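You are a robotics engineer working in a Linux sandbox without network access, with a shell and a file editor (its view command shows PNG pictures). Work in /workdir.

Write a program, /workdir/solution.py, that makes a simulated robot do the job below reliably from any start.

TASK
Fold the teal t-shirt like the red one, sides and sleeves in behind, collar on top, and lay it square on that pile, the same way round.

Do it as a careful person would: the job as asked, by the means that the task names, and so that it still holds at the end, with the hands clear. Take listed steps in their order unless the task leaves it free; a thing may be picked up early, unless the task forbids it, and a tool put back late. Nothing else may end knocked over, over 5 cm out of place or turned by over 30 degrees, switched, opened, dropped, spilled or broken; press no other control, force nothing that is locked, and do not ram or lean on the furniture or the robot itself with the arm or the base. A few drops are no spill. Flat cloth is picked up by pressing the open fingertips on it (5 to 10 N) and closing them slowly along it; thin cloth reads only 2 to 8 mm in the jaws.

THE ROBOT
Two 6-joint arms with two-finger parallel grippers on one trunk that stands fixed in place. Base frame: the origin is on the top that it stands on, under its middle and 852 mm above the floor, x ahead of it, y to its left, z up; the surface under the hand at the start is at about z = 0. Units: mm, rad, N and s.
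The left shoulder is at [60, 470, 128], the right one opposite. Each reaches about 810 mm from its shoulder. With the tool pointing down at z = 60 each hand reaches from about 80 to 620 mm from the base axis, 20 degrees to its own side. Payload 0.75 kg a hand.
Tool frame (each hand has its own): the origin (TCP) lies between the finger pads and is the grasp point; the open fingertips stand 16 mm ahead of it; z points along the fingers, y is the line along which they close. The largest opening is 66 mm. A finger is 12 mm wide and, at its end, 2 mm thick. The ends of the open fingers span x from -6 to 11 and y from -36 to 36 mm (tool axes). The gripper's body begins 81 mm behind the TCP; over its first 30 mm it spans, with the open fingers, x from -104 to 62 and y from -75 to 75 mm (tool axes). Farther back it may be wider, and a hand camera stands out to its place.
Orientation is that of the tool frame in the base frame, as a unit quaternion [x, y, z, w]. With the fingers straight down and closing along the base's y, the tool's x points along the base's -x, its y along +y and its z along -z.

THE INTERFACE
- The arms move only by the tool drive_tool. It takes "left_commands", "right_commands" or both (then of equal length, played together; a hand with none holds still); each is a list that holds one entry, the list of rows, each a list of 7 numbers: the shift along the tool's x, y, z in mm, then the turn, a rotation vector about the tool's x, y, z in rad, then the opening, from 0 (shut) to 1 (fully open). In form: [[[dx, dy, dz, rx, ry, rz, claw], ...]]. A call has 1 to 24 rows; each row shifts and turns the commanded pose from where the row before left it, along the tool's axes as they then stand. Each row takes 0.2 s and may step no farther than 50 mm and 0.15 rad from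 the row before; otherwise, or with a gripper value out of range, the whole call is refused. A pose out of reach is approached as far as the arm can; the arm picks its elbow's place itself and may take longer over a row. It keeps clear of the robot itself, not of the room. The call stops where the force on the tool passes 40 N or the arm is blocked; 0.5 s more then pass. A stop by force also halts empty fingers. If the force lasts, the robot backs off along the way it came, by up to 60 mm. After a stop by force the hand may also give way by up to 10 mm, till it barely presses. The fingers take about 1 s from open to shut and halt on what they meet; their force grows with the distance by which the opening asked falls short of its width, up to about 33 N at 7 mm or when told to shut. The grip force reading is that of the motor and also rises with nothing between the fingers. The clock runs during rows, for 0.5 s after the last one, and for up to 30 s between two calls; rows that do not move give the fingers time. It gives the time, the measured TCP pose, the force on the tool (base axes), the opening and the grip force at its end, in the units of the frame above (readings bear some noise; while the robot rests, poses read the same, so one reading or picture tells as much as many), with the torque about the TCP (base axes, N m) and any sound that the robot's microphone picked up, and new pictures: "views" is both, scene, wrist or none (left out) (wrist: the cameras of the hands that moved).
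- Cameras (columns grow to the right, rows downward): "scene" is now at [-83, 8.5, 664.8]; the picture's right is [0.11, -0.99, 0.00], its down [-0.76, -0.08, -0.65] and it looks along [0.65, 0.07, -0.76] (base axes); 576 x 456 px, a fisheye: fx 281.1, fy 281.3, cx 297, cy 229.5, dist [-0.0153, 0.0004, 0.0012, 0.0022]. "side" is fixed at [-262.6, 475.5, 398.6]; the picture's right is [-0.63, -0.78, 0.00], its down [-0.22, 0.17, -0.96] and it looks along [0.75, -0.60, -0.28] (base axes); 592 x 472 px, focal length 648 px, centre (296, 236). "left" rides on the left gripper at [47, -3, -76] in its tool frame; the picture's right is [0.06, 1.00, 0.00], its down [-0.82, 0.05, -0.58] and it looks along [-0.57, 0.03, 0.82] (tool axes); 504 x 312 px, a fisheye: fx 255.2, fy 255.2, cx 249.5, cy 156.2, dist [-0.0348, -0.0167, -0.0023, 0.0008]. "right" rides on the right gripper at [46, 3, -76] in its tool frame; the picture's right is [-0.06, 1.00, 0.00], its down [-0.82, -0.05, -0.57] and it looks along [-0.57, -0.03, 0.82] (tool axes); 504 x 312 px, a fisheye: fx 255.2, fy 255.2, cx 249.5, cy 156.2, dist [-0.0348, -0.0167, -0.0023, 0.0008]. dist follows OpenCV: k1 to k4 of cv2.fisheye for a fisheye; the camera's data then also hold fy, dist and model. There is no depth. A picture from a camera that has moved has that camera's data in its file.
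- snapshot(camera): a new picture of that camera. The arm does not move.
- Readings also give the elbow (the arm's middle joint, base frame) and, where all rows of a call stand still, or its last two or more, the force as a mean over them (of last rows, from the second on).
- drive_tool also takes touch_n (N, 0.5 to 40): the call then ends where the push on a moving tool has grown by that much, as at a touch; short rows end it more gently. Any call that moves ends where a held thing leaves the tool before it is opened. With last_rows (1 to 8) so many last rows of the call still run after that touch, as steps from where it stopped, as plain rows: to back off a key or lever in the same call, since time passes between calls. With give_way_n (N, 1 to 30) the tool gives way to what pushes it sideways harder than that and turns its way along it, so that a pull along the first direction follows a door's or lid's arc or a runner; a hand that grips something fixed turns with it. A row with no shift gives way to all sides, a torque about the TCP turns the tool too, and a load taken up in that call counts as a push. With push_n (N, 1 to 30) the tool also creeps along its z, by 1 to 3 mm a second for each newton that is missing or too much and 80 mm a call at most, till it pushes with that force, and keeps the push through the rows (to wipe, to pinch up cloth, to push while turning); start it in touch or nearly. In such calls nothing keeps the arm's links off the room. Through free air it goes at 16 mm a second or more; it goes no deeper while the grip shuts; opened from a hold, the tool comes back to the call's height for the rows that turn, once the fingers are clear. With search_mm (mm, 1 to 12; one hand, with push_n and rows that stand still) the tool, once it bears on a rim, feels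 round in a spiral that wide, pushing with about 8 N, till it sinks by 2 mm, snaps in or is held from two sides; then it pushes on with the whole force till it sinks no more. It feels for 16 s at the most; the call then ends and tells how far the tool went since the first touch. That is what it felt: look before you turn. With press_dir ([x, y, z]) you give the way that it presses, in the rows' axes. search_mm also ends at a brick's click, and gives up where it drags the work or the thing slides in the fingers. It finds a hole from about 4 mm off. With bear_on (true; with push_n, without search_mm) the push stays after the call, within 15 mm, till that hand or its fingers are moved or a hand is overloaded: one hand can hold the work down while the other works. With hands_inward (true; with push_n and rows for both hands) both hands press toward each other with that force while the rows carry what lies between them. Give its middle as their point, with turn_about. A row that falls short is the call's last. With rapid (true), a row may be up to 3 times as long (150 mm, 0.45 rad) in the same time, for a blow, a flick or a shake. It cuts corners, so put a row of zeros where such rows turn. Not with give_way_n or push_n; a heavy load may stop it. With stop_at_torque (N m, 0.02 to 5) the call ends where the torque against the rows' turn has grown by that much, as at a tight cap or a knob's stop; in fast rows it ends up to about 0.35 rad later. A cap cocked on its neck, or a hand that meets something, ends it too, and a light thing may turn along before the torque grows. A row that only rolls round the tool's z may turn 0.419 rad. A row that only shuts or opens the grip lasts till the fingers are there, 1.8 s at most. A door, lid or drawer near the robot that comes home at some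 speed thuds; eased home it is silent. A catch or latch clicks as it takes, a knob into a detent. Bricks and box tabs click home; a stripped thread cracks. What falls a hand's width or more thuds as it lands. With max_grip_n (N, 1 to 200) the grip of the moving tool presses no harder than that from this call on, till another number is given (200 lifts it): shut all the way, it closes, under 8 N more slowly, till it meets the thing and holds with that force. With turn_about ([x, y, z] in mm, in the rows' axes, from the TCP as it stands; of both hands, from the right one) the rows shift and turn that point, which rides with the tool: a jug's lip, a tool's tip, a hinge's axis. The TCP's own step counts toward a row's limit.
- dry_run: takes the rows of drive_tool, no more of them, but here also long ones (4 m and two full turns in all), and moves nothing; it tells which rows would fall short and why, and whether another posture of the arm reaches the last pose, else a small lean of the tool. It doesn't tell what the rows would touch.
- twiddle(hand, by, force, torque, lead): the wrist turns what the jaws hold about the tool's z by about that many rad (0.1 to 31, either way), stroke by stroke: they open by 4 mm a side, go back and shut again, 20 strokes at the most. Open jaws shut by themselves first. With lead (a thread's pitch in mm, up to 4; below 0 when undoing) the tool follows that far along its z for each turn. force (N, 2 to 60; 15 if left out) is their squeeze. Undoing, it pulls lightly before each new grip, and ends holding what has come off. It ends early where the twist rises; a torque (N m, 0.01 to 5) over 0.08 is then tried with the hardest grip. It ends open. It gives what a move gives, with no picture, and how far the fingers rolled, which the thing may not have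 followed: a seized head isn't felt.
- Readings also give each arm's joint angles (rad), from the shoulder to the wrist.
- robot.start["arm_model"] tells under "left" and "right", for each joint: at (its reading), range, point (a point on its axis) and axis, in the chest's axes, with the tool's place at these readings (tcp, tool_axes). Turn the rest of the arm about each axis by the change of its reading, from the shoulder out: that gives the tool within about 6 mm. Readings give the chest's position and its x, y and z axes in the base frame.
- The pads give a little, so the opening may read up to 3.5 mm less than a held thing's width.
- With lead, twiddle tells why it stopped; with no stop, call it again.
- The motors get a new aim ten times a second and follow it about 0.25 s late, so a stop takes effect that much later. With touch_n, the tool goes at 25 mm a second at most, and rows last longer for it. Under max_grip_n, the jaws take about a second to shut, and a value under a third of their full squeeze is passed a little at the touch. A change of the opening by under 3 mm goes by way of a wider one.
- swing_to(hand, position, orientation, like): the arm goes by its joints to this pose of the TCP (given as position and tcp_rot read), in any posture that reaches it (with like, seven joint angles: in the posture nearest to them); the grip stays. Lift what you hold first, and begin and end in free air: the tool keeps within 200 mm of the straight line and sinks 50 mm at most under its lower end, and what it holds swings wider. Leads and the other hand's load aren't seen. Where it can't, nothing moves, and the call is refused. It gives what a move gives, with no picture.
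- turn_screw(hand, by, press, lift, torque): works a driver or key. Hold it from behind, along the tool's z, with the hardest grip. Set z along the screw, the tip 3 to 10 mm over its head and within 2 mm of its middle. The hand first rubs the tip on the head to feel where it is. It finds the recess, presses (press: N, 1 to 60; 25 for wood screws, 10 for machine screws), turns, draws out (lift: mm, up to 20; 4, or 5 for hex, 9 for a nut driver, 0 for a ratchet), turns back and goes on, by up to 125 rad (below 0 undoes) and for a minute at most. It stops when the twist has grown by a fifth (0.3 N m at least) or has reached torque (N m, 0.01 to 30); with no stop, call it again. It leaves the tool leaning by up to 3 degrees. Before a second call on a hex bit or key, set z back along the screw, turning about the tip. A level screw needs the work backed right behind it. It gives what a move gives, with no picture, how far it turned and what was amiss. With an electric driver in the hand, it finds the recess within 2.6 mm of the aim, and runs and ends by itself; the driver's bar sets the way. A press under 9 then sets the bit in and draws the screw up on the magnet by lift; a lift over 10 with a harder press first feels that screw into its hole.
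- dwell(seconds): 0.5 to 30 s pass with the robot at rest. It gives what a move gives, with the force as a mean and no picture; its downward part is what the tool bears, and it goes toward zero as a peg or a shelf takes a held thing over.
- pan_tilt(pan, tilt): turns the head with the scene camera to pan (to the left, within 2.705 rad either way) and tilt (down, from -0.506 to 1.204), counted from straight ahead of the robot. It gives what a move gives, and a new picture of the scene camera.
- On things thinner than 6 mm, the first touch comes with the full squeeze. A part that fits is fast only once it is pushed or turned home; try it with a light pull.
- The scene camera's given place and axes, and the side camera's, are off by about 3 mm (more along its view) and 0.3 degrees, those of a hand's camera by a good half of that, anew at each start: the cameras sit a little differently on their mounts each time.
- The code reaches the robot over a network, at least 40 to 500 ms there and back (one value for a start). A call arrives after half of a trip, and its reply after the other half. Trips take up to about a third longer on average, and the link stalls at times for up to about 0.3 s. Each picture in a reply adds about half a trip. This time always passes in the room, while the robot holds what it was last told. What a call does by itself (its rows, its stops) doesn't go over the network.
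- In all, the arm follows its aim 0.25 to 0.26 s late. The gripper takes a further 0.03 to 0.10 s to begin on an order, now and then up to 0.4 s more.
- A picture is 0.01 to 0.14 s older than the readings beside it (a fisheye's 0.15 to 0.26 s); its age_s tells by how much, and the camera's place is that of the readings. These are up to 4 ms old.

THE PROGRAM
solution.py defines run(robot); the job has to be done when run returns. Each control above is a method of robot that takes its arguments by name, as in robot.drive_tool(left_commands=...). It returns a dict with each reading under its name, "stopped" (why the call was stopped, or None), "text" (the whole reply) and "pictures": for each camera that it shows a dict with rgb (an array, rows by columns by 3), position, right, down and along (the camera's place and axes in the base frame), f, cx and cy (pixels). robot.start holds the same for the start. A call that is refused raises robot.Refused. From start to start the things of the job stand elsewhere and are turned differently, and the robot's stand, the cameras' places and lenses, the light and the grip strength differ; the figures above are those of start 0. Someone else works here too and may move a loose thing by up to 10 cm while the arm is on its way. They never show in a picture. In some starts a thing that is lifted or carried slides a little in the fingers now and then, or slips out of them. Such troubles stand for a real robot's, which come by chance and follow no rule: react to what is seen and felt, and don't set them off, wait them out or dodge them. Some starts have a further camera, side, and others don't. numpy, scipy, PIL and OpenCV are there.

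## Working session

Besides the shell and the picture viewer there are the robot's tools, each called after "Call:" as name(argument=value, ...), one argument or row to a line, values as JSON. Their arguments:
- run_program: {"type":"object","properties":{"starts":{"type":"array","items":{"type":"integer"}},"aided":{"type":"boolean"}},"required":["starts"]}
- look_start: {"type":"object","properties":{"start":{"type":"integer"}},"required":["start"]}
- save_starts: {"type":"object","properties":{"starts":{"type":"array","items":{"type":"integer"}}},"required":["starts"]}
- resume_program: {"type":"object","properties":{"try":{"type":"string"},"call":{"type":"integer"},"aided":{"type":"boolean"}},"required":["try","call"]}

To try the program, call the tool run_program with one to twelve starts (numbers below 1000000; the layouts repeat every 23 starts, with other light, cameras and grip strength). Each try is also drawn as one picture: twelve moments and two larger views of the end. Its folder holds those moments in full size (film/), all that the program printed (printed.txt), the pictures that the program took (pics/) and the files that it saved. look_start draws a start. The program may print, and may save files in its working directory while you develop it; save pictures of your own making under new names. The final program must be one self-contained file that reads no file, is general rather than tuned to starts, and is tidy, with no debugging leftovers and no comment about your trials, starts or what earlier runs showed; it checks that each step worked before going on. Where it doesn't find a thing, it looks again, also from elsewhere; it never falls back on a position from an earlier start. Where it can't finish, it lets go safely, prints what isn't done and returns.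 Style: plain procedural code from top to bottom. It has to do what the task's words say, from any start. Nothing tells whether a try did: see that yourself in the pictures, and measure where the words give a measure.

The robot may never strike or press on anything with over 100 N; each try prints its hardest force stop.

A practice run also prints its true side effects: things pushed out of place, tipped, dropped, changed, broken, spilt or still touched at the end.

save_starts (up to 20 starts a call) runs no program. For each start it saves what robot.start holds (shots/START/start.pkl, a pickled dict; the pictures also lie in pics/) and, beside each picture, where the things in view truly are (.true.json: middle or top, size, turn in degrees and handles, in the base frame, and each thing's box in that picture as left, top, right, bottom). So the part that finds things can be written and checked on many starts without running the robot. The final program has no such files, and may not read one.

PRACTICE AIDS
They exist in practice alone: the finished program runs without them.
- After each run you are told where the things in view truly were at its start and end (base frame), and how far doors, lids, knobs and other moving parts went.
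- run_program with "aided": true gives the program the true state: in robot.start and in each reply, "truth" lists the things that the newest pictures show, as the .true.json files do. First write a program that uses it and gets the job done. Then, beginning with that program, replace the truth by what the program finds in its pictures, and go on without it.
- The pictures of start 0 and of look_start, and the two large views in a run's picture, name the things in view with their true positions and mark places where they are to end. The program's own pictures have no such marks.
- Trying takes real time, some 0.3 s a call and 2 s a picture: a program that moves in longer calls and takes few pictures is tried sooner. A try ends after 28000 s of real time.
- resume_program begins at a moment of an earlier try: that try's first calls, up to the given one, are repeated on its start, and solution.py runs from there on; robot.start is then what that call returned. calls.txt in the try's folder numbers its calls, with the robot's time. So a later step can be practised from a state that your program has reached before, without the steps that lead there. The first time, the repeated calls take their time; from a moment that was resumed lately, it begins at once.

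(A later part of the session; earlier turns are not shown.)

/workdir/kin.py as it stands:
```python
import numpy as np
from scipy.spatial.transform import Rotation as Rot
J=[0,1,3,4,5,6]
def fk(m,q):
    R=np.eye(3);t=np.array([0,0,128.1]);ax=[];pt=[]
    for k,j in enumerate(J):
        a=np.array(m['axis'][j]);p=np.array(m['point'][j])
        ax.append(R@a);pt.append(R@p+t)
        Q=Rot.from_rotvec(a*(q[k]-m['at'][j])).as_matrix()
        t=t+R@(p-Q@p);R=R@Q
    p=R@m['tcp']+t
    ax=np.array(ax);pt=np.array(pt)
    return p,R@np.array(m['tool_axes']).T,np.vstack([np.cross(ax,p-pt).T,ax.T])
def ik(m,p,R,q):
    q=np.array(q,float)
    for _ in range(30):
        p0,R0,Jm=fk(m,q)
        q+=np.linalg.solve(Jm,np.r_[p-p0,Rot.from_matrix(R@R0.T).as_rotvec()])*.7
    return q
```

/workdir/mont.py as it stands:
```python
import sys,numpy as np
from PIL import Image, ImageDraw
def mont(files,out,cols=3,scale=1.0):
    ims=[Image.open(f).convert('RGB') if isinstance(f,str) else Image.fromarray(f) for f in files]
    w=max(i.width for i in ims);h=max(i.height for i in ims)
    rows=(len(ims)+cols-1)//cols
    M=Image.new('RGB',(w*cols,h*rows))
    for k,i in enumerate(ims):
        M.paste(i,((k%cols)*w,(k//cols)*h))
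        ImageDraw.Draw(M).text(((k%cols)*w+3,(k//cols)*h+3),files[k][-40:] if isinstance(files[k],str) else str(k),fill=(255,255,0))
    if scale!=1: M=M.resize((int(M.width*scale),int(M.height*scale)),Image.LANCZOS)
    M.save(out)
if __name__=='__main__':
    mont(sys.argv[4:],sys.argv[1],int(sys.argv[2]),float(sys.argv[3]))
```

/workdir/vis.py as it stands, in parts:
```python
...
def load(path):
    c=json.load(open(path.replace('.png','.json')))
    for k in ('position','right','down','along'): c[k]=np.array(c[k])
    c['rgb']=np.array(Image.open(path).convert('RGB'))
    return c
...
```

```bash
cd /workdir; grep -v -E "TRUTH|calibrate/|array\(\[ *-?0\.0" runs/014_start13/log.txt | cut -c1-210; echo; grep -v -E "TRUTH|calibrate/|park" runs/014_start12/log.txt | cut -c1-150 | sed -n 4,52p; grep -H -E "misses" runs/014*/log.txt | cut -c10-130 | sed 's/\(\.[0-9][0-9]\)[0-9]*/\1/g'; python3 stages.py 014 s1,s2,s4
```

```text
VAR 8 {'hem': 2, 'cuff': -1, 'cs': 28, 'cd': 24, 'co': 3, 'cf': -1, 'ch': 0.45, 'gd': 32, 'H': 150, 'ov': 12, 'pt': 0.1, 'pp': 4, 'off': [-19.798989873223334, -19.798989873223327]}
5 look/park | l [320 410 230] e[ 1 -2 -1] F[ 7 -3  1] w40.3 | r [ 320 -410  230] e[ 3 -2  1] F[13  3  6] w39.4 
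10 carry_out/calibrate | l [380 310 220] e[-3  2  3] F[-11   7  -6] w64.2 | r [230  50 150] e[ 0 -1  3] F[-10 -29 -10] w64.5 
14 carry_out/calibrate | l [450 280 120] e[-3  0  2] F[-11   4  -1] w64.2 | r [390 -10 170] e[-2  0  4] F[-18 -23 -10] w64.5 
20 carry_out/calibrate | l [270 250 130] e[ 2  0 -1] F[ 6 -4 -3] w64.2 | r [ 290 -110  140] e[1 1 1] F[10 15  2] w64.5 
25 carry_out/calibrate | l [390  30 170] e[0 0 3] F[-15  22 -10] w64.2 | r [ 440 -250  160] e[-3 -1  2] F[-16  -8  -6] w64.5 
29 carry_out/calibrate | l [230 -40 150] e[3 0 1] F[-5 16 -5] w64.2 | r [ 380 -300  240] e[ 0  0 -1] F[11  6  4] w64.5 
unmoved 1.4142135623731065 [0. 0.]
38 look/park | l [320 410 230] e[ 1 -2 -1] F[ 7 -2  3] w40.0 | r [ 320 -410  230] e[-1 -2 -3] F[ 0 -1 -6] w40.3 
follow [209.15 114.96  -0.1 ] 1.540230330167255
room right 13.788194421388312 {'hem': array([190., 120.]), 'up': array([ 0.99, -0.15])} 0.0
pair {'left': (55, 96.05577073575493), 'right': (55, -95.79399555337831)} [-15.987380952447825, -15.987380952447825, -5.232910828982176, 12.713907520847117]
42 make_room/slide | l [274 205  80] e[ 6 19  4] F[ 6 -2 -1] w42.2 | r [254  14  80] e[  9 -22   5] F[ 8 17  6] w41.2 stopped in row 13 (right hand): the force on the tool passed its limit at 40 N (the readings
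44 slide/move | l [274 205  80] e[ 3 16  5] F[ 5  0 -1] w42.2 | r [254  14  80] e[  9 -24   8] F[ 8 17  6] w41.2 stopped in row 3 (right hand): the force on the tool passed its limit at 44 N (the readings are f
46 move/move | l [274 205  80] e[ 4 16  5] F[-1  0  0] w42.2 | r [254  14  80] e[ 10 -27  -5] F[ 9 23  1] w41.2 stopped in row 3 (right hand): the force on the tool passed its limit at 48 N (the readings are fr
Trouble an arm is held up (stopped in row 3 (right hand): the force on the tool passed its limit at 48 N (the readings are from after the stop) (hand on the other arm); the commanded pose is now the measured on
50 give_up/park | l [320 410 230] e[-1  0 -7] F[ 2 -1 -8] w40.0 | r [ 320 -410  230] e[-5 -5 -3] F[ 1  0 -9] w40.3 

20 carry_out/calibrate | l [170 250 130] e[ 1 -3 -1] F[  6 -11   1] w65.9 | r [ 190 -110  140] e[1 0 0] F[ 6 15  3] w64.4 
25 carry_out/calibrate | l [290  30 170] e[-2  1  0] F[-11  22  -8] w65.9 | r [ 340 -250  160] e[-2 -1  0] F[-9 -6 -7] w64.4 
29 carry_out/calibrate | l [230 -40 150] e[2 1 0] F[-1  4  2] w65.9 | r [ 280 -300  240] e[ 0  0 -2] F[ 3  4 -5] w64.4 
unmoved 3.552713678800501e-15 [0.   0.01]
{'left': (array([ 0.  ,  0.01, -0.01,  0.01,  0.02,  0.02, 10.13,  0.16, -5.26]), 0.3594056532172644), 'right': (array([-0.02,  0.  , -0.02,  0.03,  0
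follow [53.47 83.62  0.13] 1.259579350329837
room right 86.64203689284864 {'hem': array([130.,  70.]), 'up': array([0.98, 0.2 ])} 0.0
pair {'left': (297.27277865809515, 161.68341698120315), 'right': (297.27277865809515, -159.65133077354918)} [29.568245198160398, -67.24489915254898, -
42 make_room/slide | l [327 283  80] e[-1  4  1] F[-7  6  0] w42.1 | r [369 -35  80] e[ 0 -3  4] F[-13 -19  -5] w41.3 
unmoved 0.7071067811865532 [-0.22 -1.45]
44 make_room/slide | l [327 283  32] e[ 2 -1  7] F[ 3 -1  6] w42.1 | r [369 -35  32] e[2 0 9] F[4 5 6] w41.3 
46 make_room/slide | l [327 283  -3] e[ 2 -1  4] F[ 3 -2  6] w42.1 | r [369 -35  -3] e[1 1 5] F[4 5 6] w41.3 
50 make_room/slide | l [389 291  60] e[-4  1 -6] F[ -2  -1 -10] w42.1 | r [454 -31  60] e[ 0  0 -9] F[16 19 -1] w41.3 
follow [120.5   67.57   0.21] 1.1282158883281668
room right 0.0 {'hem': array([130.,  70.]), 'up': array([0.98, 0.2 ])} 0.0
59 fold_side/pinch | r [437 -90  90] e[ 1 -1  3] F[-17 -17  -6] w34.3 | l [171 -66  90] e[ 4  2 -1] F[-5 25 -6] w33.9 
unmoved 0.0 [0. 0.]
61 fold_side/pinch | r [437 -90  23] e[3 1 8] F[4 4 5] w34.3 | l [171 -66  23] e[3 3 1] F[-3 15  1] w33.9 
63 fold_side/pinch | r [437 -90  -2] e[ 0 -2  1] F[-3 -3  7] w34.3 | l [171 -66  -2] e[2 1 1] F[  3 -19  15] w33.1 
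65 fold_side/pinch | r [434 -75  -7] e[ 2 -3  7] F[-15 -17  10] w2.3 | l [168 -52  -7] e[ 4 -6  6] F[  6 -25  17] w5.1 
67 fold_side/pinch | r [434 -75  14] e[-2 -2 -8] F[-5 -5 -7] w2.3 | l [168 -52  14] e[  3   3 -11] F[ 2 -5 -4] w2.7 
72 fold_side/swing_over | r [385 158  15] e[1 0 8] F[3 6 4] w2.3 | l [152  24  11] e[ 2  0 -4] F[  4 -15   1] w2.7 
76 swing_over/release | r [377 197  75] e[ 3 -1  9] F[14 30 -1] w23.8 | l [144  63  71] e[ 2  3 -8] F[ 1  2 -8] w24.2 
follow [120.24  59.67   0.21] 0.7722888916304452
room left 121.1626332599877 {'hem': array([130., -50.]), 'up': array([1. , 0.1])} 0.0
pair {'left': (55, -47.370714979182964), 'right': (297.27277865809515, -44.310374656905694)} [-118.5387935031089, -118.5387935031089, 38.8590151089491
86 make_room/slide | l [184  25  80] e[2 3 2] F[-4 18 -5] w42.1 | r [420  77  80] e[-3 -4  1] F[-13 -21  -3] w41.7 
unmoved 0.0 [ 0.14 -0.02]
88 make_room/slide | l [184  25  32] e[ 2 -2  7] F[ 2 -4  6] w42.1 | r [420  77  32] e[-1  0  4] F[-17 -27  -3] w41.7 
90 make_room/slide | l [184  25  -3] e[ 1 -2  5] F[ 1 -3  9] w42.1 | r [420  77  -3] e[ 0  1 11] F[ 7 11 12] w41.7 
94 make_room/slide | l [187 -92  60] e[  3   0 -13] F[  6 -32   1] w42.1 | r [433 -64  60] e[ -2  -1 -11] F[-1  0 -7] w41.7 
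follow [128.58 -47.96   0.1 ] 1.1491580320653791
room left 0.0 {'hem': array([130., -50.]), 'up': array([1. , 0.1])} 0.0
104 fold_side/pinch | l [382 199  90] e[-3  3  1] F[-11   9  -2] w34.7 | r [136  96  90] e[ 2 -2  2] F[ -3 -29  -6] w33.5 
unmoved 0.0 [0. 0.]
106 fold_side/pinch | l [382 199  23] e[ 2 -3  8] F[ 3 -3  6] w34.7 | r [136  96  23] e[ 3 -1  1] F[ -4 -32  -4] w33.5 
108 fold_side/pinch | l [382 199  -2] e[-1  1  1] F[ 4 -3  6] w34.7 | r [136  96  -2] e[ 2 -2  0] F[ 2 14 13] w32.8 
110 fold_side/pinch | l [383 184  -7] e[-2  5  3] F[-10  12  12] w0.8 | r [137  81  -8] e[0 5 7] F[ 1 12 13] w4.7 
112 fold_side/pinch | l [383 184  14] e[-2  4 -8] F[ -1   2 -10] w0.4 | r [137  81  14] e[  0  -4 -12] F[-1 -7 -8] w2.7 
115 pinch/release | l [381 209  74] e[-4  1 -7] F[-2  0 -9] w23.8 | r [135 106  74] e[ 1  0 -4] F[ 1  6 -6] w23.8 
Trouble the fingers have missed the cloth
follow [123.84 -41.92   0.1 ] 0.6666299924855206
room left 0.0 {'hem': array([130., -50.]), 'up': array([1. , 0.1])} 0.0
124 fold_side/pinch | l [378 201  90] e[-2  4  2] F[-10   9  -2] w34.7 | r [133  91  90] e[ 0 -2  0] F[ -2 -25  -6] w33.9 
unmoved 2.121320343559642 [0. 0.]
126 fold_side/pinch | l [378 201  23] e[3 0 8] F[ 4 -3  6] w34.7 | r [133  91  23] e[0 0 0] F[ -4 -30  -3] w33.9 
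128 fold_side/pinch | l [378 201  -2] e[-1  1  1] F[ 2 -1  6] w34.7 | r [133  91  -2] e[2 0 1] F[ -2 -23   5] w33.5 
130 fold_side/pinch | l [380 186  -7] e[-1  5  3] F[-11  11  10] w0.8 | r [134  76  -7] e[0 5 5] F[ 3 26 16] w2.3 
132 fold_side/pinch | l [380 186  14] e[-2  4 -5] F[ -2   2 -10] w0.8 | r [134  76  14] e[  0  -2 -12] F[ 1 10 -5] w2.3 
start10/log.txt:misses [-26.58   8.19  38.08 -11.36] [-27.45  17.07] 0.07 162.42 188.28
start10/log.txt:misses [ -9.48 -12.2   14.42   9.09] [-16.22  -8.38] 0.06 162.19 184.78
start11/log.txt:misses [ 18.77 -29.42 -22.53  21.72] [ 21.6  -24.48] -0.02 159.60 175.45
start11/log.txt:misses [ -1.77 -10.97   4.01   1.75] [-1.81 -5.64] -0.06 159.36 176.18
start12/log.txt:misses [ 6.63 10.2  -9.29 -0.52] [8.72 1.98] 0.02 175.23 180.36
start14/log.txt:misses [  5.37 -29.12  -4.88  22.36] [  5.75 -26.71] -0.05 163.77 176.44
start14/log.txt:misses [ -8.97 -19.72  12.29  15.46] [ -7.79 -18.12] -0.07 166.15 177.14
start16/log.txt:misses [ 21.14  21.35 -22.66 -10.02] [ 6.9  26.56] -0.03 188.69 177.07
start16/log.txt:misses [  4.88 -12.62  -1.3   18.82] [10.65 -9.09] -0.05 179.97 181.74
start17/log.txt:misses [ -0.79  37.35   5.52 -31.61] [-12.72  31.77] 0.07 178.88 178.04
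start17/log.txt:misses [-23.54  19.74  20.95 -12.16] [-25.44   7.87] 0.00 181.44 177.84
start17/log.txt:misses [-14.64  20.29  -0.73  -3.57] [-11.22   8.49] -0.03 188.73 165.82
start17/log.txt:misses [-5.8  15.26 -4.22  4.04] [-0.94  5.15] -0.02 191.49 171.37
start18/log.txt:misses [-2.35 -0.38  2.6  -4.58] [-0.62  0.33] 0.08 161.79 181.47
start21/log.txt:misses [ 16.68  -9.33 -35.23  -0.54] [26.29 -7.96] -0.02 163.03 166.20
start21/log.txt:misses [ 13.65   3.32 -24.54 -18.57] [20.22  8.17] -0.00 158.90 174.68
start21/log.txt:misses [-14.09 -51.5   28.4   36.45] [-27.04 -43.37] -0.15 144.89 181.54
start21/log.txt:misses [ 20.   -26.95 -21.95  17.71] [ 17.31 -23.57] -0.03 160.46 181.36
start21/log.txt:misses [-0.24 -5.8   1.03 10.44] [-1.88 -5.01] -0.04 167.95 182.34
start3/log.txt:misses [  7.96 -13.43  -7.92  12.96] [  2.33 -16.58] -0.10 165.16 174.96
start8/log.txt:misses [ 1.63 -6.54 -2.14  2.12] [ 2.06 -3.58] -0.00 167.71 183.40
```

View /workdir/m1.png

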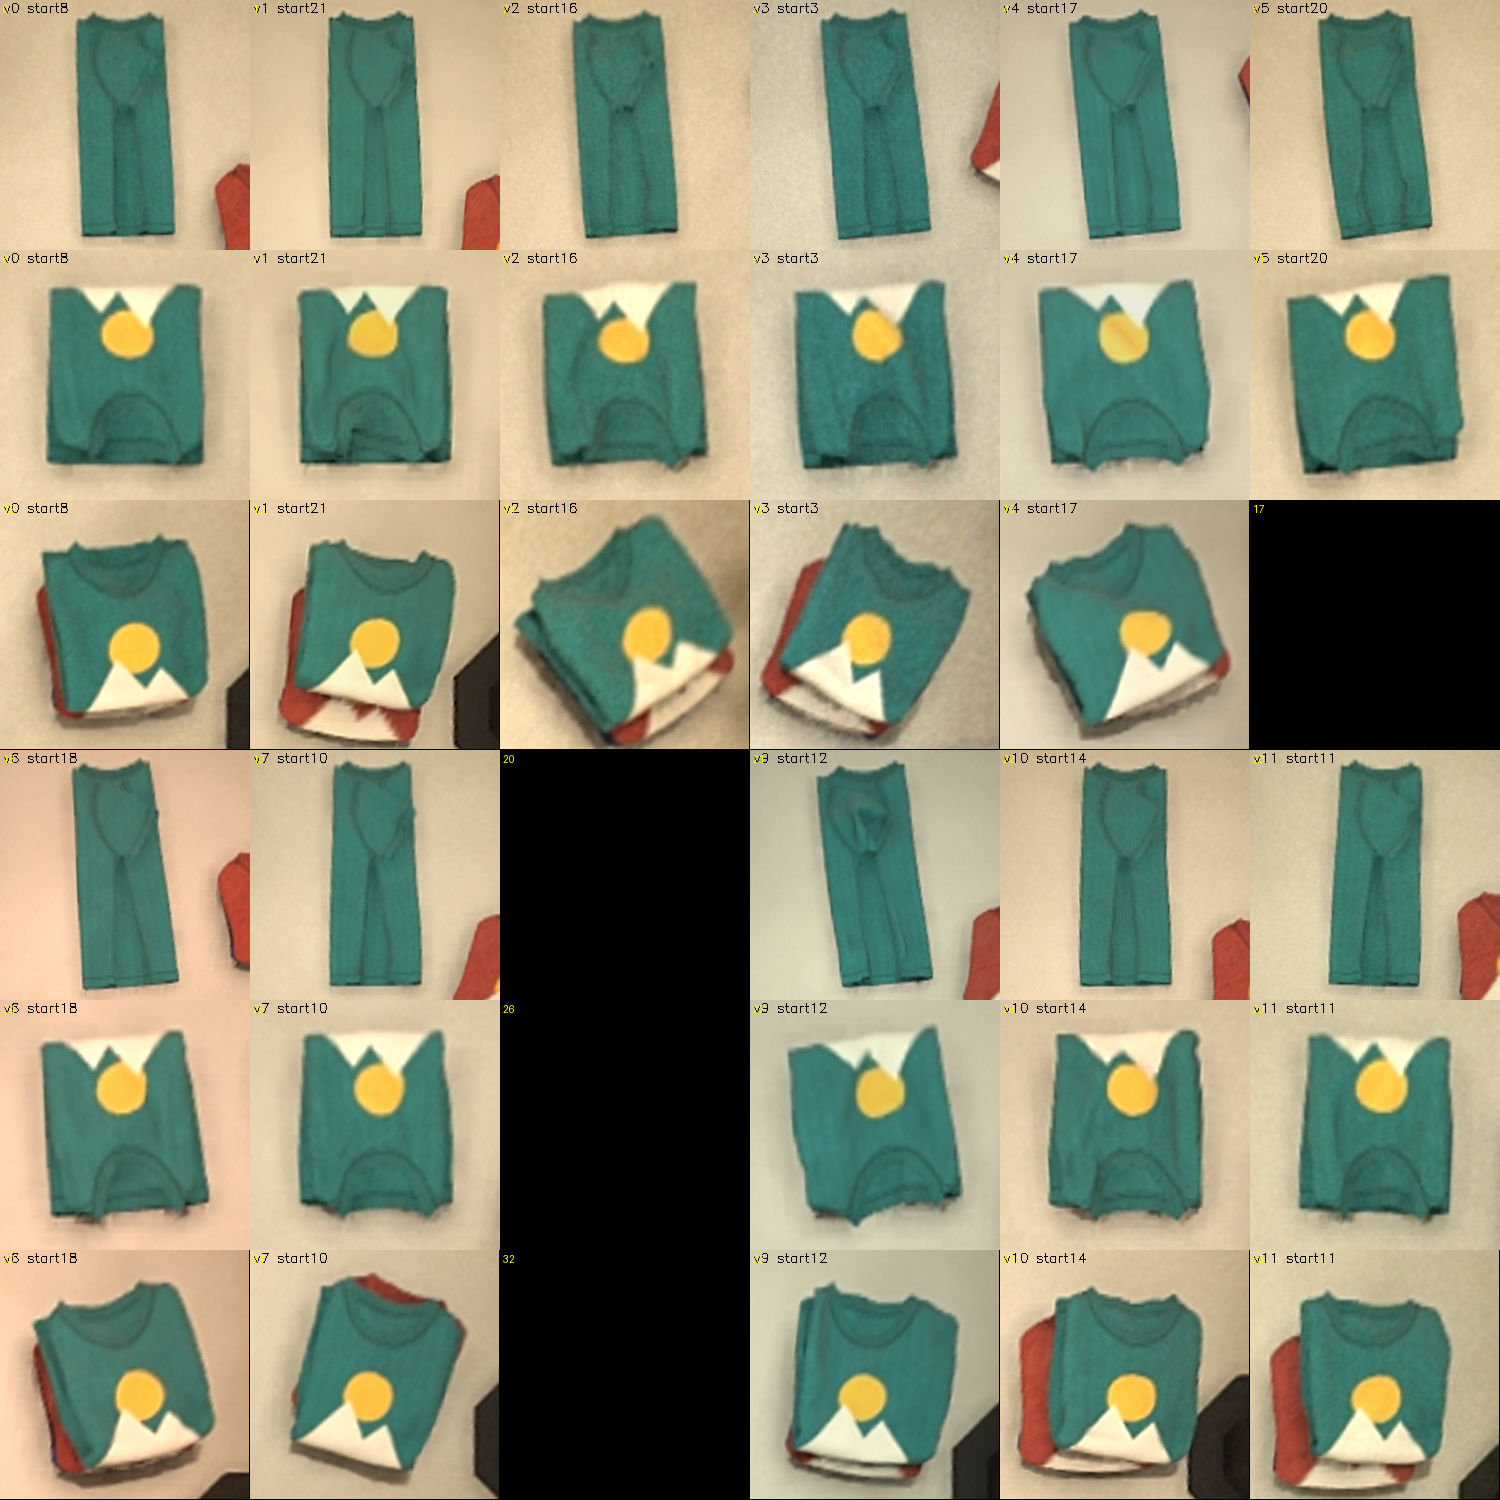

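View /workdir/runs/014_start13/film.png

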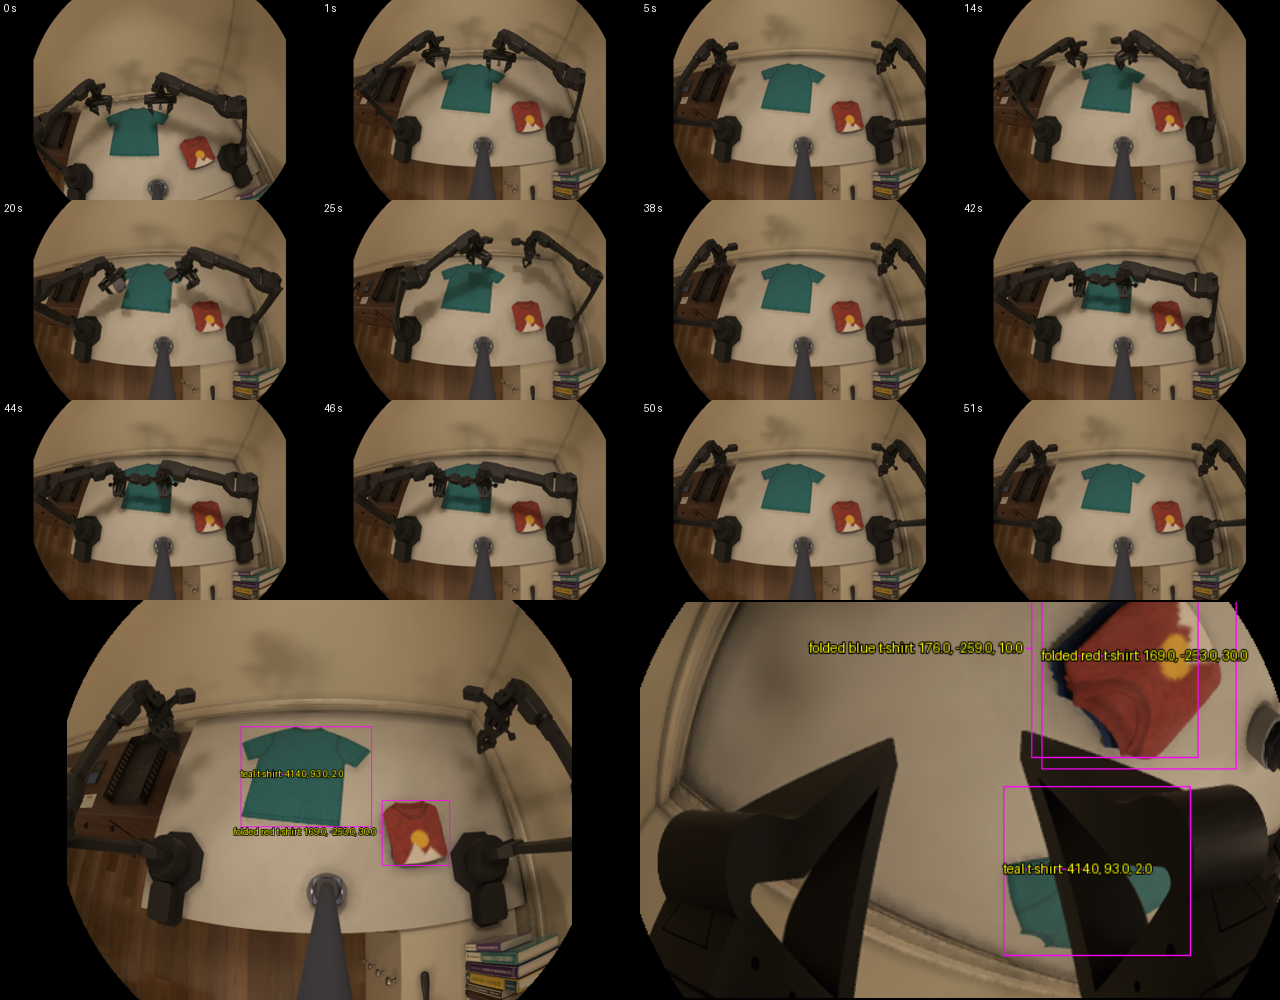

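```bash
cd /workdir && cat > an10.py <<'E'
import sys,glob,re,numpy as np
pat=re.compile(r'\| ([lr]) \[([^\]]*)\] e\[([^\]]*)\] F\[([^\]]*)\] w([\d.-]+)')
for r in sys.argv[1:]:
  for d in sorted(glob.glob(f'runs/{r}_*')):
    L=[l for l in open(d+'/log.txt') if re.match(r'\d+ \w+/(pinch|press_down|feel)',l)]
    out=[]
    for i,l in enumerate(L):
        m=pat.findall(l)
        if float(m[0][4])<15 and float(pat.findall(L[i-1])[0][4])>15:
            for a,b,c in zip(pat.findall(L[i-1]),m,pat.findall(L[i+1])):
                z=lambda t:int(t[1].split()[2])+int(t[2].split()[2])
                out.append(f"{a[0]}{z(a)},{z(b)}:{c[4]}")
            out.append('|')
    print(d[5:].ljust(12),' '.join(out))
E
python3 an10.py 013 014; for s in 20 10 21; do echo; grep -v -E "TRUTH|unmoved" runs/014_start$s/log.txt | sed -n '/SAVED s3/,$p' | cut -c1-250 | grep -v park | head -16; done
```

```text
013_start0   r4,5:2.2 l-1,0:2.2 | l-1,-2:2.5 r6,6:2.4 | l1,-1:3.7 r7,5:4.5 | r8,9:6.7 |
013_start1   r5,6:2.9 l3,4:3.0 | l1,2:2.9 r8,8:2.2 | l4,1:2.6 r8,7:3.5 | r9,10:6.7 |
013_start15  r0,1:2.4 l-1,-1:2.4 | l-1,-1:2.8 r1,3:2.4 | l6,0:3.6 r8,2:4.0 | r4,5:6.4 |
013_start19  r3,3:3.0 l-1,-1:3.0 | l1,1:2.2 r0,1:3.0 | l7,0:4.5 r10,5:3.5 | r7,7:6.2 |
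013_start2   r2,2:2.2 l5,5:3.5 | l2,2:2.2 r3,3:2.2 | l6,4:2.0 r4,3:2.0 | r7,7:6.8 |
013_start22  r2,2:2.3 l2,1:2.6 | l0,1:2.0 r-1,0:2.0 | l7,4:2.6 r8,4:4.0 | r4,5:7.3 |
013_start3   r2,2:2.9 l3,3:3.4 | l2,3:2.9 r1,2:2.2 | l6,5:4.1 r6,3:4.1 | r5,6:6.6 |
013_start4   r2,2:2.9 l2,2:2.9 | l0,0:2.8 r1,0:2.8 | l4,2:3.5 r4,3:4.1 | r5,6:5.9 |
013_start5   r0,0:2.3 l-4,-4:3.3 | l0,-3:2.6 r-2,-1:3.0 | l3,-1:4.0 r6,2:4.3 | r3,3:6.3 |
013_start6   r0,2:2.2 l-1,-1:3.6 | l-1,-1:2.9 r0,0:2.2 | l7,1:4.0 r8,3:4.0 | r4,4:6.1 |
013_start7   r1,1:2.2 l2,3:2.2 | l2,2:1.9 r2,2:2.2 | l5,3:3.7 r5,3:3.3 | r5,6:6.7 |
013_start9   r0,0:2.4 l-4,-3:2.4 | l-2,-3:2.7 r-2,-1:2.4 | l1,-2:3.7 r4,2:4.1 | r3,5:7.1 |
014_start10  r1,1:2.5 l-1,-1:2.5 | l3,3:2.5 r1,1:2.5 | l10,9:43.7 | r3,4:4.3 | r44,45:6.2 |
014_start11  r4,5:3.0 l0,1:3.0 | l-1,0:2.1 r5,5:3.3 | l9,1:4.5 r14,6:3.6 | r7,8:4.5 | r47,48:4.5 |
014_start12  r-1,0:2.3 l-1,-1:2.7 | l-1,-4:0.4 r-2,-1:2.7 | l-1,-4:0.8 r-1,-2:2.3 | l1,-4:1.2 r-2,-1:2.7 | l2,-4:3.5 r7,1:3.5 | r2,3:4.3 |
014_start13  
014_start14  r1,2:2.3 l-2,-1:2.3 | l1,1:2.3 r2,2:2.3 | l8,4:3.5 r7,2:4.2 | r5,6:3.6 | r47,49:7.3 |
014_start16  r1,1:2.2 l3,4:3.1 | l2,3:2.2 r3,4:3.4 | l8,4:4.8 r6,3:2.9 | r4,5:8.3 | r44,46:7.8 |
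014_start17  r1,1:3.0 l2,2:2.7 | l0,0:2.3 r-1,0:3.0 | l4,1:4.6 r6,3:4.2 | r5,5:6.5 | r47,48:6.5 | r47,46:3.0 | r45,46:3.0 |
014_start18  r1,2:2.2 l0,1:2.6 | l1,1:2.2 r3,3:2.6 | l6,0:5.2 r8,3:3.3 | r5,6:7.0 |
014_start20  r2,3:3.0 l5,6:3.5 | l1,1:2.4 r1,2:3.2 | l4,7:43.7 | r5,6:6.2 |
014_start21  r4,4:2.3 l1,2:2.3 | l0,0:2.1 r3,3:2.3 | l8,1:3.6 r12,6:4.4 | r7,7:3.9 | r47,48:6.0 | r47,42:4.4 | r47,48:3.9 | r47,48:6.8 |
014_start3   r3,3:2.2 l3,4:3.5 | l2,2:2.9 r1,2:2.8 | l10,4:4.1 r10,4:3.5 | r5,6:6.0 |
014_start8   r2,2:2.4 l3,3:2.4 | l1,2:2.2 r4,5:4.0 | l7,4:3.1 r8,4:3.4 | r7,9:4.3 |

SAVED s3 at 188.5
192 draw_onto_pile/pinch | r [ 367 -229   90] e[-2  0  1] F[-10  -7   0] w43.7 
193 draw_onto_pile/pinch | r [ 367 -229   43] e[1 2 6] F[1 2 6] w43.7 
196 draw_onto_pile/pinch | r [ 367 -229   -2] e[ 0 -1  7] F[ 0 -2 25] w44.0 
198 draw_onto_pile/pinch | r [ 367 -209   -1] e[ 2 -3  7] F[-12 -11  16] w6.5 
200 draw_onto_pile/pinch | r [ 367 -209   14] e[ 1 -1 -3] F[ 1 -1 -5] w6.2 
205 stack/draw_onto_pile | r [ 232 -422  117] e[4 2 2] F[11  3  3] w5.7 
207 stack/draw_onto_pile | r [ 179 -434   54] e[4 2 5] F[1 0 7] w5.7 
210 draw_onto_pile/release | r [ 171 -439  114] e[  9   7 -56] F[ 7  3 -2] w23.5 right hand out of reach, approached as far as the arm can: row 5 (row 5: the arm would meet the robot's body; short by 8.0 mm and 0.0 rad)
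211 release/move | r [ 171 -439  114] e[  7   6 -57] F[9 3 0] w7.0 right hand out of reach, approached as far as the arm can: row 1 (row 1: the arm would meet the robot's body; short by 3.0 mm and 0.0 rad)
213 move/move | r [ 171 -439  114] e[  6   4 -59] F[5 2 1] w24.0 right hand out of reach, approached as far as the arm can: row 5 (row 5: the arm would meet the robot's body; short by 11.0 mm and 0.017 rad)
Trouble an arm is held up (None)

SAVED s3 at 214.7
218 draw_onto_pile/pinch | r [ 319 -146   90] e[ 3 -6 -1] F[ -7 -10  -1] w43.7 
220 draw_onto_pile/pinch | r [ 319 -146   43] e[ 6 -3  3] F[3 3 5] w43.7 
223 draw_onto_pile/pinch | r [ 319 -146   -2] e[ 5 -4  5] F[-1  0 24] w44.6 
226 draw_onto_pile/pinch | r [ 335 -134   -3] e[ 3 -4  7] F[-11 -11  17] w6.5 
228 draw_onto_pile/pinch | r [ 335 -134   14] e[ 3 -6 -5] F[ 2  2 -5] w4.3 
233 stack/draw_onto_pile | r [  89 -246  119] e[ 7  1 -1] F[ 3 10  3] w4.3 
236 stack/draw_onto_pile | r [  42 -263   54] e[6 1 4] F[2 2 7] w4.3 
239 draw_onto_pile/release | r [  32 -267  114] e[ 7 -2 -4] F[ 0  1 -8] w24.2 
SAVED s4 at 243.9
misses [-26.58   8.19  38.08 -11.36] [-27.45  17.07] 0.0798186359744033 162.42241647404887 188.28797813817593
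248 draw_onto_pile/pinch | r [ 174 -303  131] e[ 8 -2  0] F[8 8 4] w43.7 
250 draw_onto_pile/pinch | r [ 174 -303   84] e[ 4 -1  1] F[6 9 0] w43.7 
252 draw_onto_pile/pinch | r [ 174 -303   39] e[ 5 -1  5] F[ 2 -1 28] w43.1 
255 draw_onto_pile/pinch | r [ 164 -286   40] e[ 6 -3  5] F[ -3 -14  17] w6.5 
256 draw_onto_pile/pinch | r [ 164 -286   55] e[ 3 -5 -2] F[ 0 -1 -7] w6.2 

SAVED s3 at 200.7
204 draw_onto_pile/pinch | r [ 276 -123   90] e[ 0 -5  6] F[ -6 -10   0] w43.2 
206 draw_onto_pile/pinch | r [ 276 -123   43] e[ 1  2 11] F[2 1 7] w43.2 
208 draw_onto_pile/pinch | r [ 276 -123   -2] e[ 0 -1  9] F[ 1  1 22] w43.7 
211 draw_onto_pile/pinch | r [ 292 -111    1] e[-3 -3  6] F[ -9 -12  12] w4.4 
212 draw_onto_pile/pinch | r [ 292 -111   14] e[-3 -4 -3] F[-1  0 -9] w3.9 
217 stack/draw_onto_pile | r [ 112 -274  105] e[1 0 1] F[ 4 12  2] w3.6 
219 stack/draw_onto_pile | r [  80 -292   54] e[2 1 5] F[1 0 8] w3.6 
222 draw_onto_pile/release | r [  72 -298  114] e[ 2 -4 -4] F[ 2  2 -9] w23.7 
SAVED s4 at 227.8
misses [ 16.68  -9.33 -35.23  -0.54] [26.29 -7.96] -0.02560676401118922 163.03540739715964 166.20489775911696
232 draw_onto_pile/pinch | r [  92 -166  131] e[-1 -4  2] F[  1 -12  -2] w43.7 
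234 draw_onto_pile/pinch | r [  92 -166   84] e[-1  1  7] F[0 1 7] w43.7 
236 draw_onto_pile/pinch | r [  92 -166   39] e[0 1 8] F[-2 -6 14] w43.7 
239 draw_onto_pile/pinch | r [ 104 -182   43] e[-2  6  5] F[-3 15 15] w6.0 
240 draw_onto_pile/pinch | r [ 104 -182   55] e[ 0 -2 -3] F[-2  3 -9] w6.0 
```

```bash
cd /workdir && for s in 20 10; do grep -B3 -A4 "stopped" runs/014_start$s/log.txt | cut -c1-330; done; cat fake.py; python3 - <<'E'
import pickle,numpy as np
np.set_printoptions(precision=2,suppress=True)
D=pickle.load(open('runs/014_start20/devlog.pkl','rb'))
for r in D[-9:]:
    print(r['tag'],r['right'][1],r['right'][2])
s=pickle.load(open('shots/0/start.pkl','rb'));print(s['arm_model']['right'])
E
```

```text
unmoved 0.0 [ 1.13 -0.18]
124 fold_in_half/pinch | l [470  67  30] e[4 1 7] F[ 4 -3  4] w42.9 | r [485 -77  30] e[ 3 -3  3] F[4 2 5] w42.9 
126 fold_in_half/pinch | l [470  67  -2] e[ 2  3 10] F[ 4 -1 21] w43.2 | r [485 -77  -2] e[ 1 -3 11] F[-1 -4 22] w42.9 
128 fold_in_half/pinch | l [472  48   2] e[ 1 25  2] F[ 3 -3  1] w21.6 | r [483 -57   3] e[  6 -25   4] F[11  8  0] w27.3 stopped in row 4 (right hand): the force on the tool passed its limit at 40 N (the readings are from after the stop); the commanded pose is now the measured one
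131 pinch/move | l [472  48   2] e[0 7 1] F[-14  15   5] w4.3 | r [483 -57   3] e[ 0 -9  2] F[-17 -14   5] w3.5 
132 fold_in_half/pinch | l [472  48  14] e[-2  4 -7] F[-3  3 -6] w4.1 | r [483 -57  14] e[-1 -7 -5] F[-5 -5 -6] w3.5 
138 fold_in_half/swing_over | l [228  29  94] e[4 0 4] F[ 2 -6  0] w3.8 | r [241 -93  94] e[ 1 -2  2] F[11 10 -1] w3.0 
140 fold_in_half/swing_over | l [168  23  25] e[ 3 -1  8] F[2 2 4] w3.8 | r [ 181 -100   25] e[ 2 -1  8] F[ 1 -1  5] w3.0 
unmoved 2.1213203435596384 [0. 0.]
147 fold_in_half/pinch | l [489  63  30] e[5 2 7] F[ 4 -3  6] w42.5 | r [491 -54  30] e[ 0  2 10] F[4 2 5] w43.1 
150 fold_in_half/pinch | l [489  63  -2] e[ 2  3 14] F[-8 10 20] w42.5 | r [491 -54  -2] e[-2 -1 11] F[-3 -4 18] w42.5 
151 fold_in_half/pinch | l [489  43   6] e[ 2 25  4] F[ 9 -6  4] w32.2 | r [490 -35   3] e[ -2 -23   4] F[10  6  3] w32.9 stopped in row 2 (left hand): the force on the tool passed its limit at 40 N (the readings are from after the stop); the commanded pose is now the measured one
154 pinch/move | l [489  43   6] e[ 0  6 -1] F[-16  13   3] w4.0 | r [490 -35   3] e[ 0 -6 -2] F[-16 -14   4] w5.3 
155 fold_in_half/pinch | l [489  43  14] e[ 1  3 -5] F[-6  6 -6] w4.0 | r [490 -35  14] e[ 0 -1 -3] F[-5 -5 -5] w4.7 
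161 fold_in_half/swing_over | l [237  46  63] e[2 1 3] F[  8 -12  -3] w4.0 | r [237 -43  63] e[2 3 1] F[ 8 13 -4] w4.7 
163 fold_in_half/swing_over | l [176  45  25] e[2 0 7] F[ 2 -2  6] w4.0 | r [176 -44  25] e[4 3 7] F[2 1 6] w4.7 
"""Offline stand-in for the robot: perfect tracking, replays pictures. Catches code errors and joint-limit breaches."""
import pickle,sys,runpy,numpy as np,os
from scipy.spatial.transform import Rotation as Rot
import kin
class Robot:
    class Refused(Exception): pass
    def __init__(s,n):
        s.start=pickle.load(open(f'/workdir/shots/{n}/start.pkl','rb'));s.r=dict(s.start);s.t=0
    def drive_tool(s,views='none',**kw):
        r=dict(s.r)
        for h in ('left','right'):
            if h+'_commands' not in kw: continue
            p=np.array(r[h+'_position']);R=Rot.from_quat(r[h+'_tcp_rot']);q=np.array(r[h+'_joint angles']);m=s.start['arm_model'][h]
            for row in kw[h+'_commands'][0]:
                assert np.linalg.norm(row[:3])<=50 and np.linalg.norm(row[3:6])<=.15,row
                p=p+R.apply(row[:3]);R=R*Rot.from_rotvec(row[3:6])
            n=len(kw[h+'_commands'][0])
            q[kin.J]=s.arms[h]['angles']
            r.update({h+'_position':p,h+'_tcp_rot':R.as_quat(),h+'_width':max(4,row[6]*66)})
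            q[kin.J]=kin.ik(m,p,R.as_matrix(),s.G['_last'][h]);r[h+'_joint angles']=q
            rg=np.array(m['range'])
            if (q<rg[:,0]-1e-6).any() or (q>rg[:,1]+1e-6).any(): print('LIMIT',h,p,q)
        s.t+=n*.2+.7;r['clock']=s.t;s.r=r;return r
    def pan_tilt(s,**k): return s.r
    def snapshot(s,**k): return s.r
if __name__=='__main__':
    os.makedirs('/tmp/f',exist_ok=True);os.chdir('/tmp/f');open('log.txt','w')
    G={};exec(compile(open('/workdir/solution.py').read(),'/workdir/solution.py','exec'),G)
    rf=G['rows_for'];G['_last']={}
    def rows_for(h,p):
        o=rf(h,p);G['_last'][h]=o[1]['angles'];return o
    G['rows_for']=rows_for;G['fit_offsets']=lambda *a:(np.zeros(9),0.2)
    rb=Robot(int(sys.argv[1]));rb.arms=G['arms'];rb.G=G;G['run'](rb);print('time',rb.t)
draw_onto_pile/pinch [0.54 0.26 1.97 0.27 0.84 0.32] [ 367.29 -228.8    -2.      0.02   -0.      0.2    44.      6.  ]
draw_onto_pile/pinch [0.58 0.29 1.94 0.27 0.84 0.35] [ 366.9  -208.81   -0.55    0.02   -0.      0.2     0.      7.  ]
draw_onto_pile/pinch [0.58 0.29 1.92 0.26 0.88 0.37] [ 366.9  -208.81   14.      0.02   -0.      0.2     0.      0.  ]
stack/draw_onto_pile [ 0.22 -0.33  2.25  0.04  1.49  0.91] [ 231.98 -422.25  116.52   -0.76   -0.23   -0.05    0.      0.  ]
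stack/draw_onto_pile [ 0.22 -0.31  2.49  0.04  1.35  1.13] [ 179.45 -433.64   54.     -0.97   -0.37   -0.09    0.      0.  ]
draw_onto_pile/release [ 0.22 -0.3   2.49  0.04  1.35  1.13] [ 171.2  -439.28  114.     -0.97   -0.5    -0.12   24.      0.  ]
release/move [ 0.22 -0.3   2.5   0.04  1.35  1.13] [ 171.2  -439.28  114.     -0.97   -0.5    -0.12   24.      0.  ]
move/move [ 0.21 -0.3   2.51  0.03  1.34  1.13] [ 171.2  -439.28  114.     -0.97   -0.5    -0.12   24.      0.  ]
give_up/park [ 0.19 -0.3   1.83  0.04  1.64 -0.67] [ 320.  -410.   230.     0.8    0.     0.    40.     0. ]
{'at': [0.95452, 0.54542, 0.0, 0.8491, 0.00349, 1.75999, 0.95347], 'range': [[-3.05433, 3.05433], [-1.81514, 1.22173], [0.0, 0.0], [0.03491, 3.10669], [-3.05433, 3.05433], [-1.8326, 2.19911], [-3.05433, 3.05433]], 'point': [[60.0, -470.0, -48.0], [60.0, -470.0, 0.0], [60.0, -470.0, 0.0], [179.4, -301.4, 225.6], [293.2, -140.7, 260.7], [350.1, -60.4, 278.2], [349.0, -61.3, 173.5]], 'axis': [[0.0, 0.0, 1.0], [-0.8161, 0.5779, 0.0], [0.0, 0.0, 0.0], [-0.8161, 0.5779, 0.0], [0.569, 0.8034, 0.1754], [-0.8164, 0.5774, 0.0035], [-0.0103, -0.0086, -0.9999]], 'slides': [False, False, False, False, False, False, False], 'tcp': [348.1, -62.1, 78.5], 'tool_axes': [[-1.0, -0.0009, 0.0095], [-0.0009, 1.0, -0.0086], [-0.0095, -0.0086, -0.9999]]}
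```

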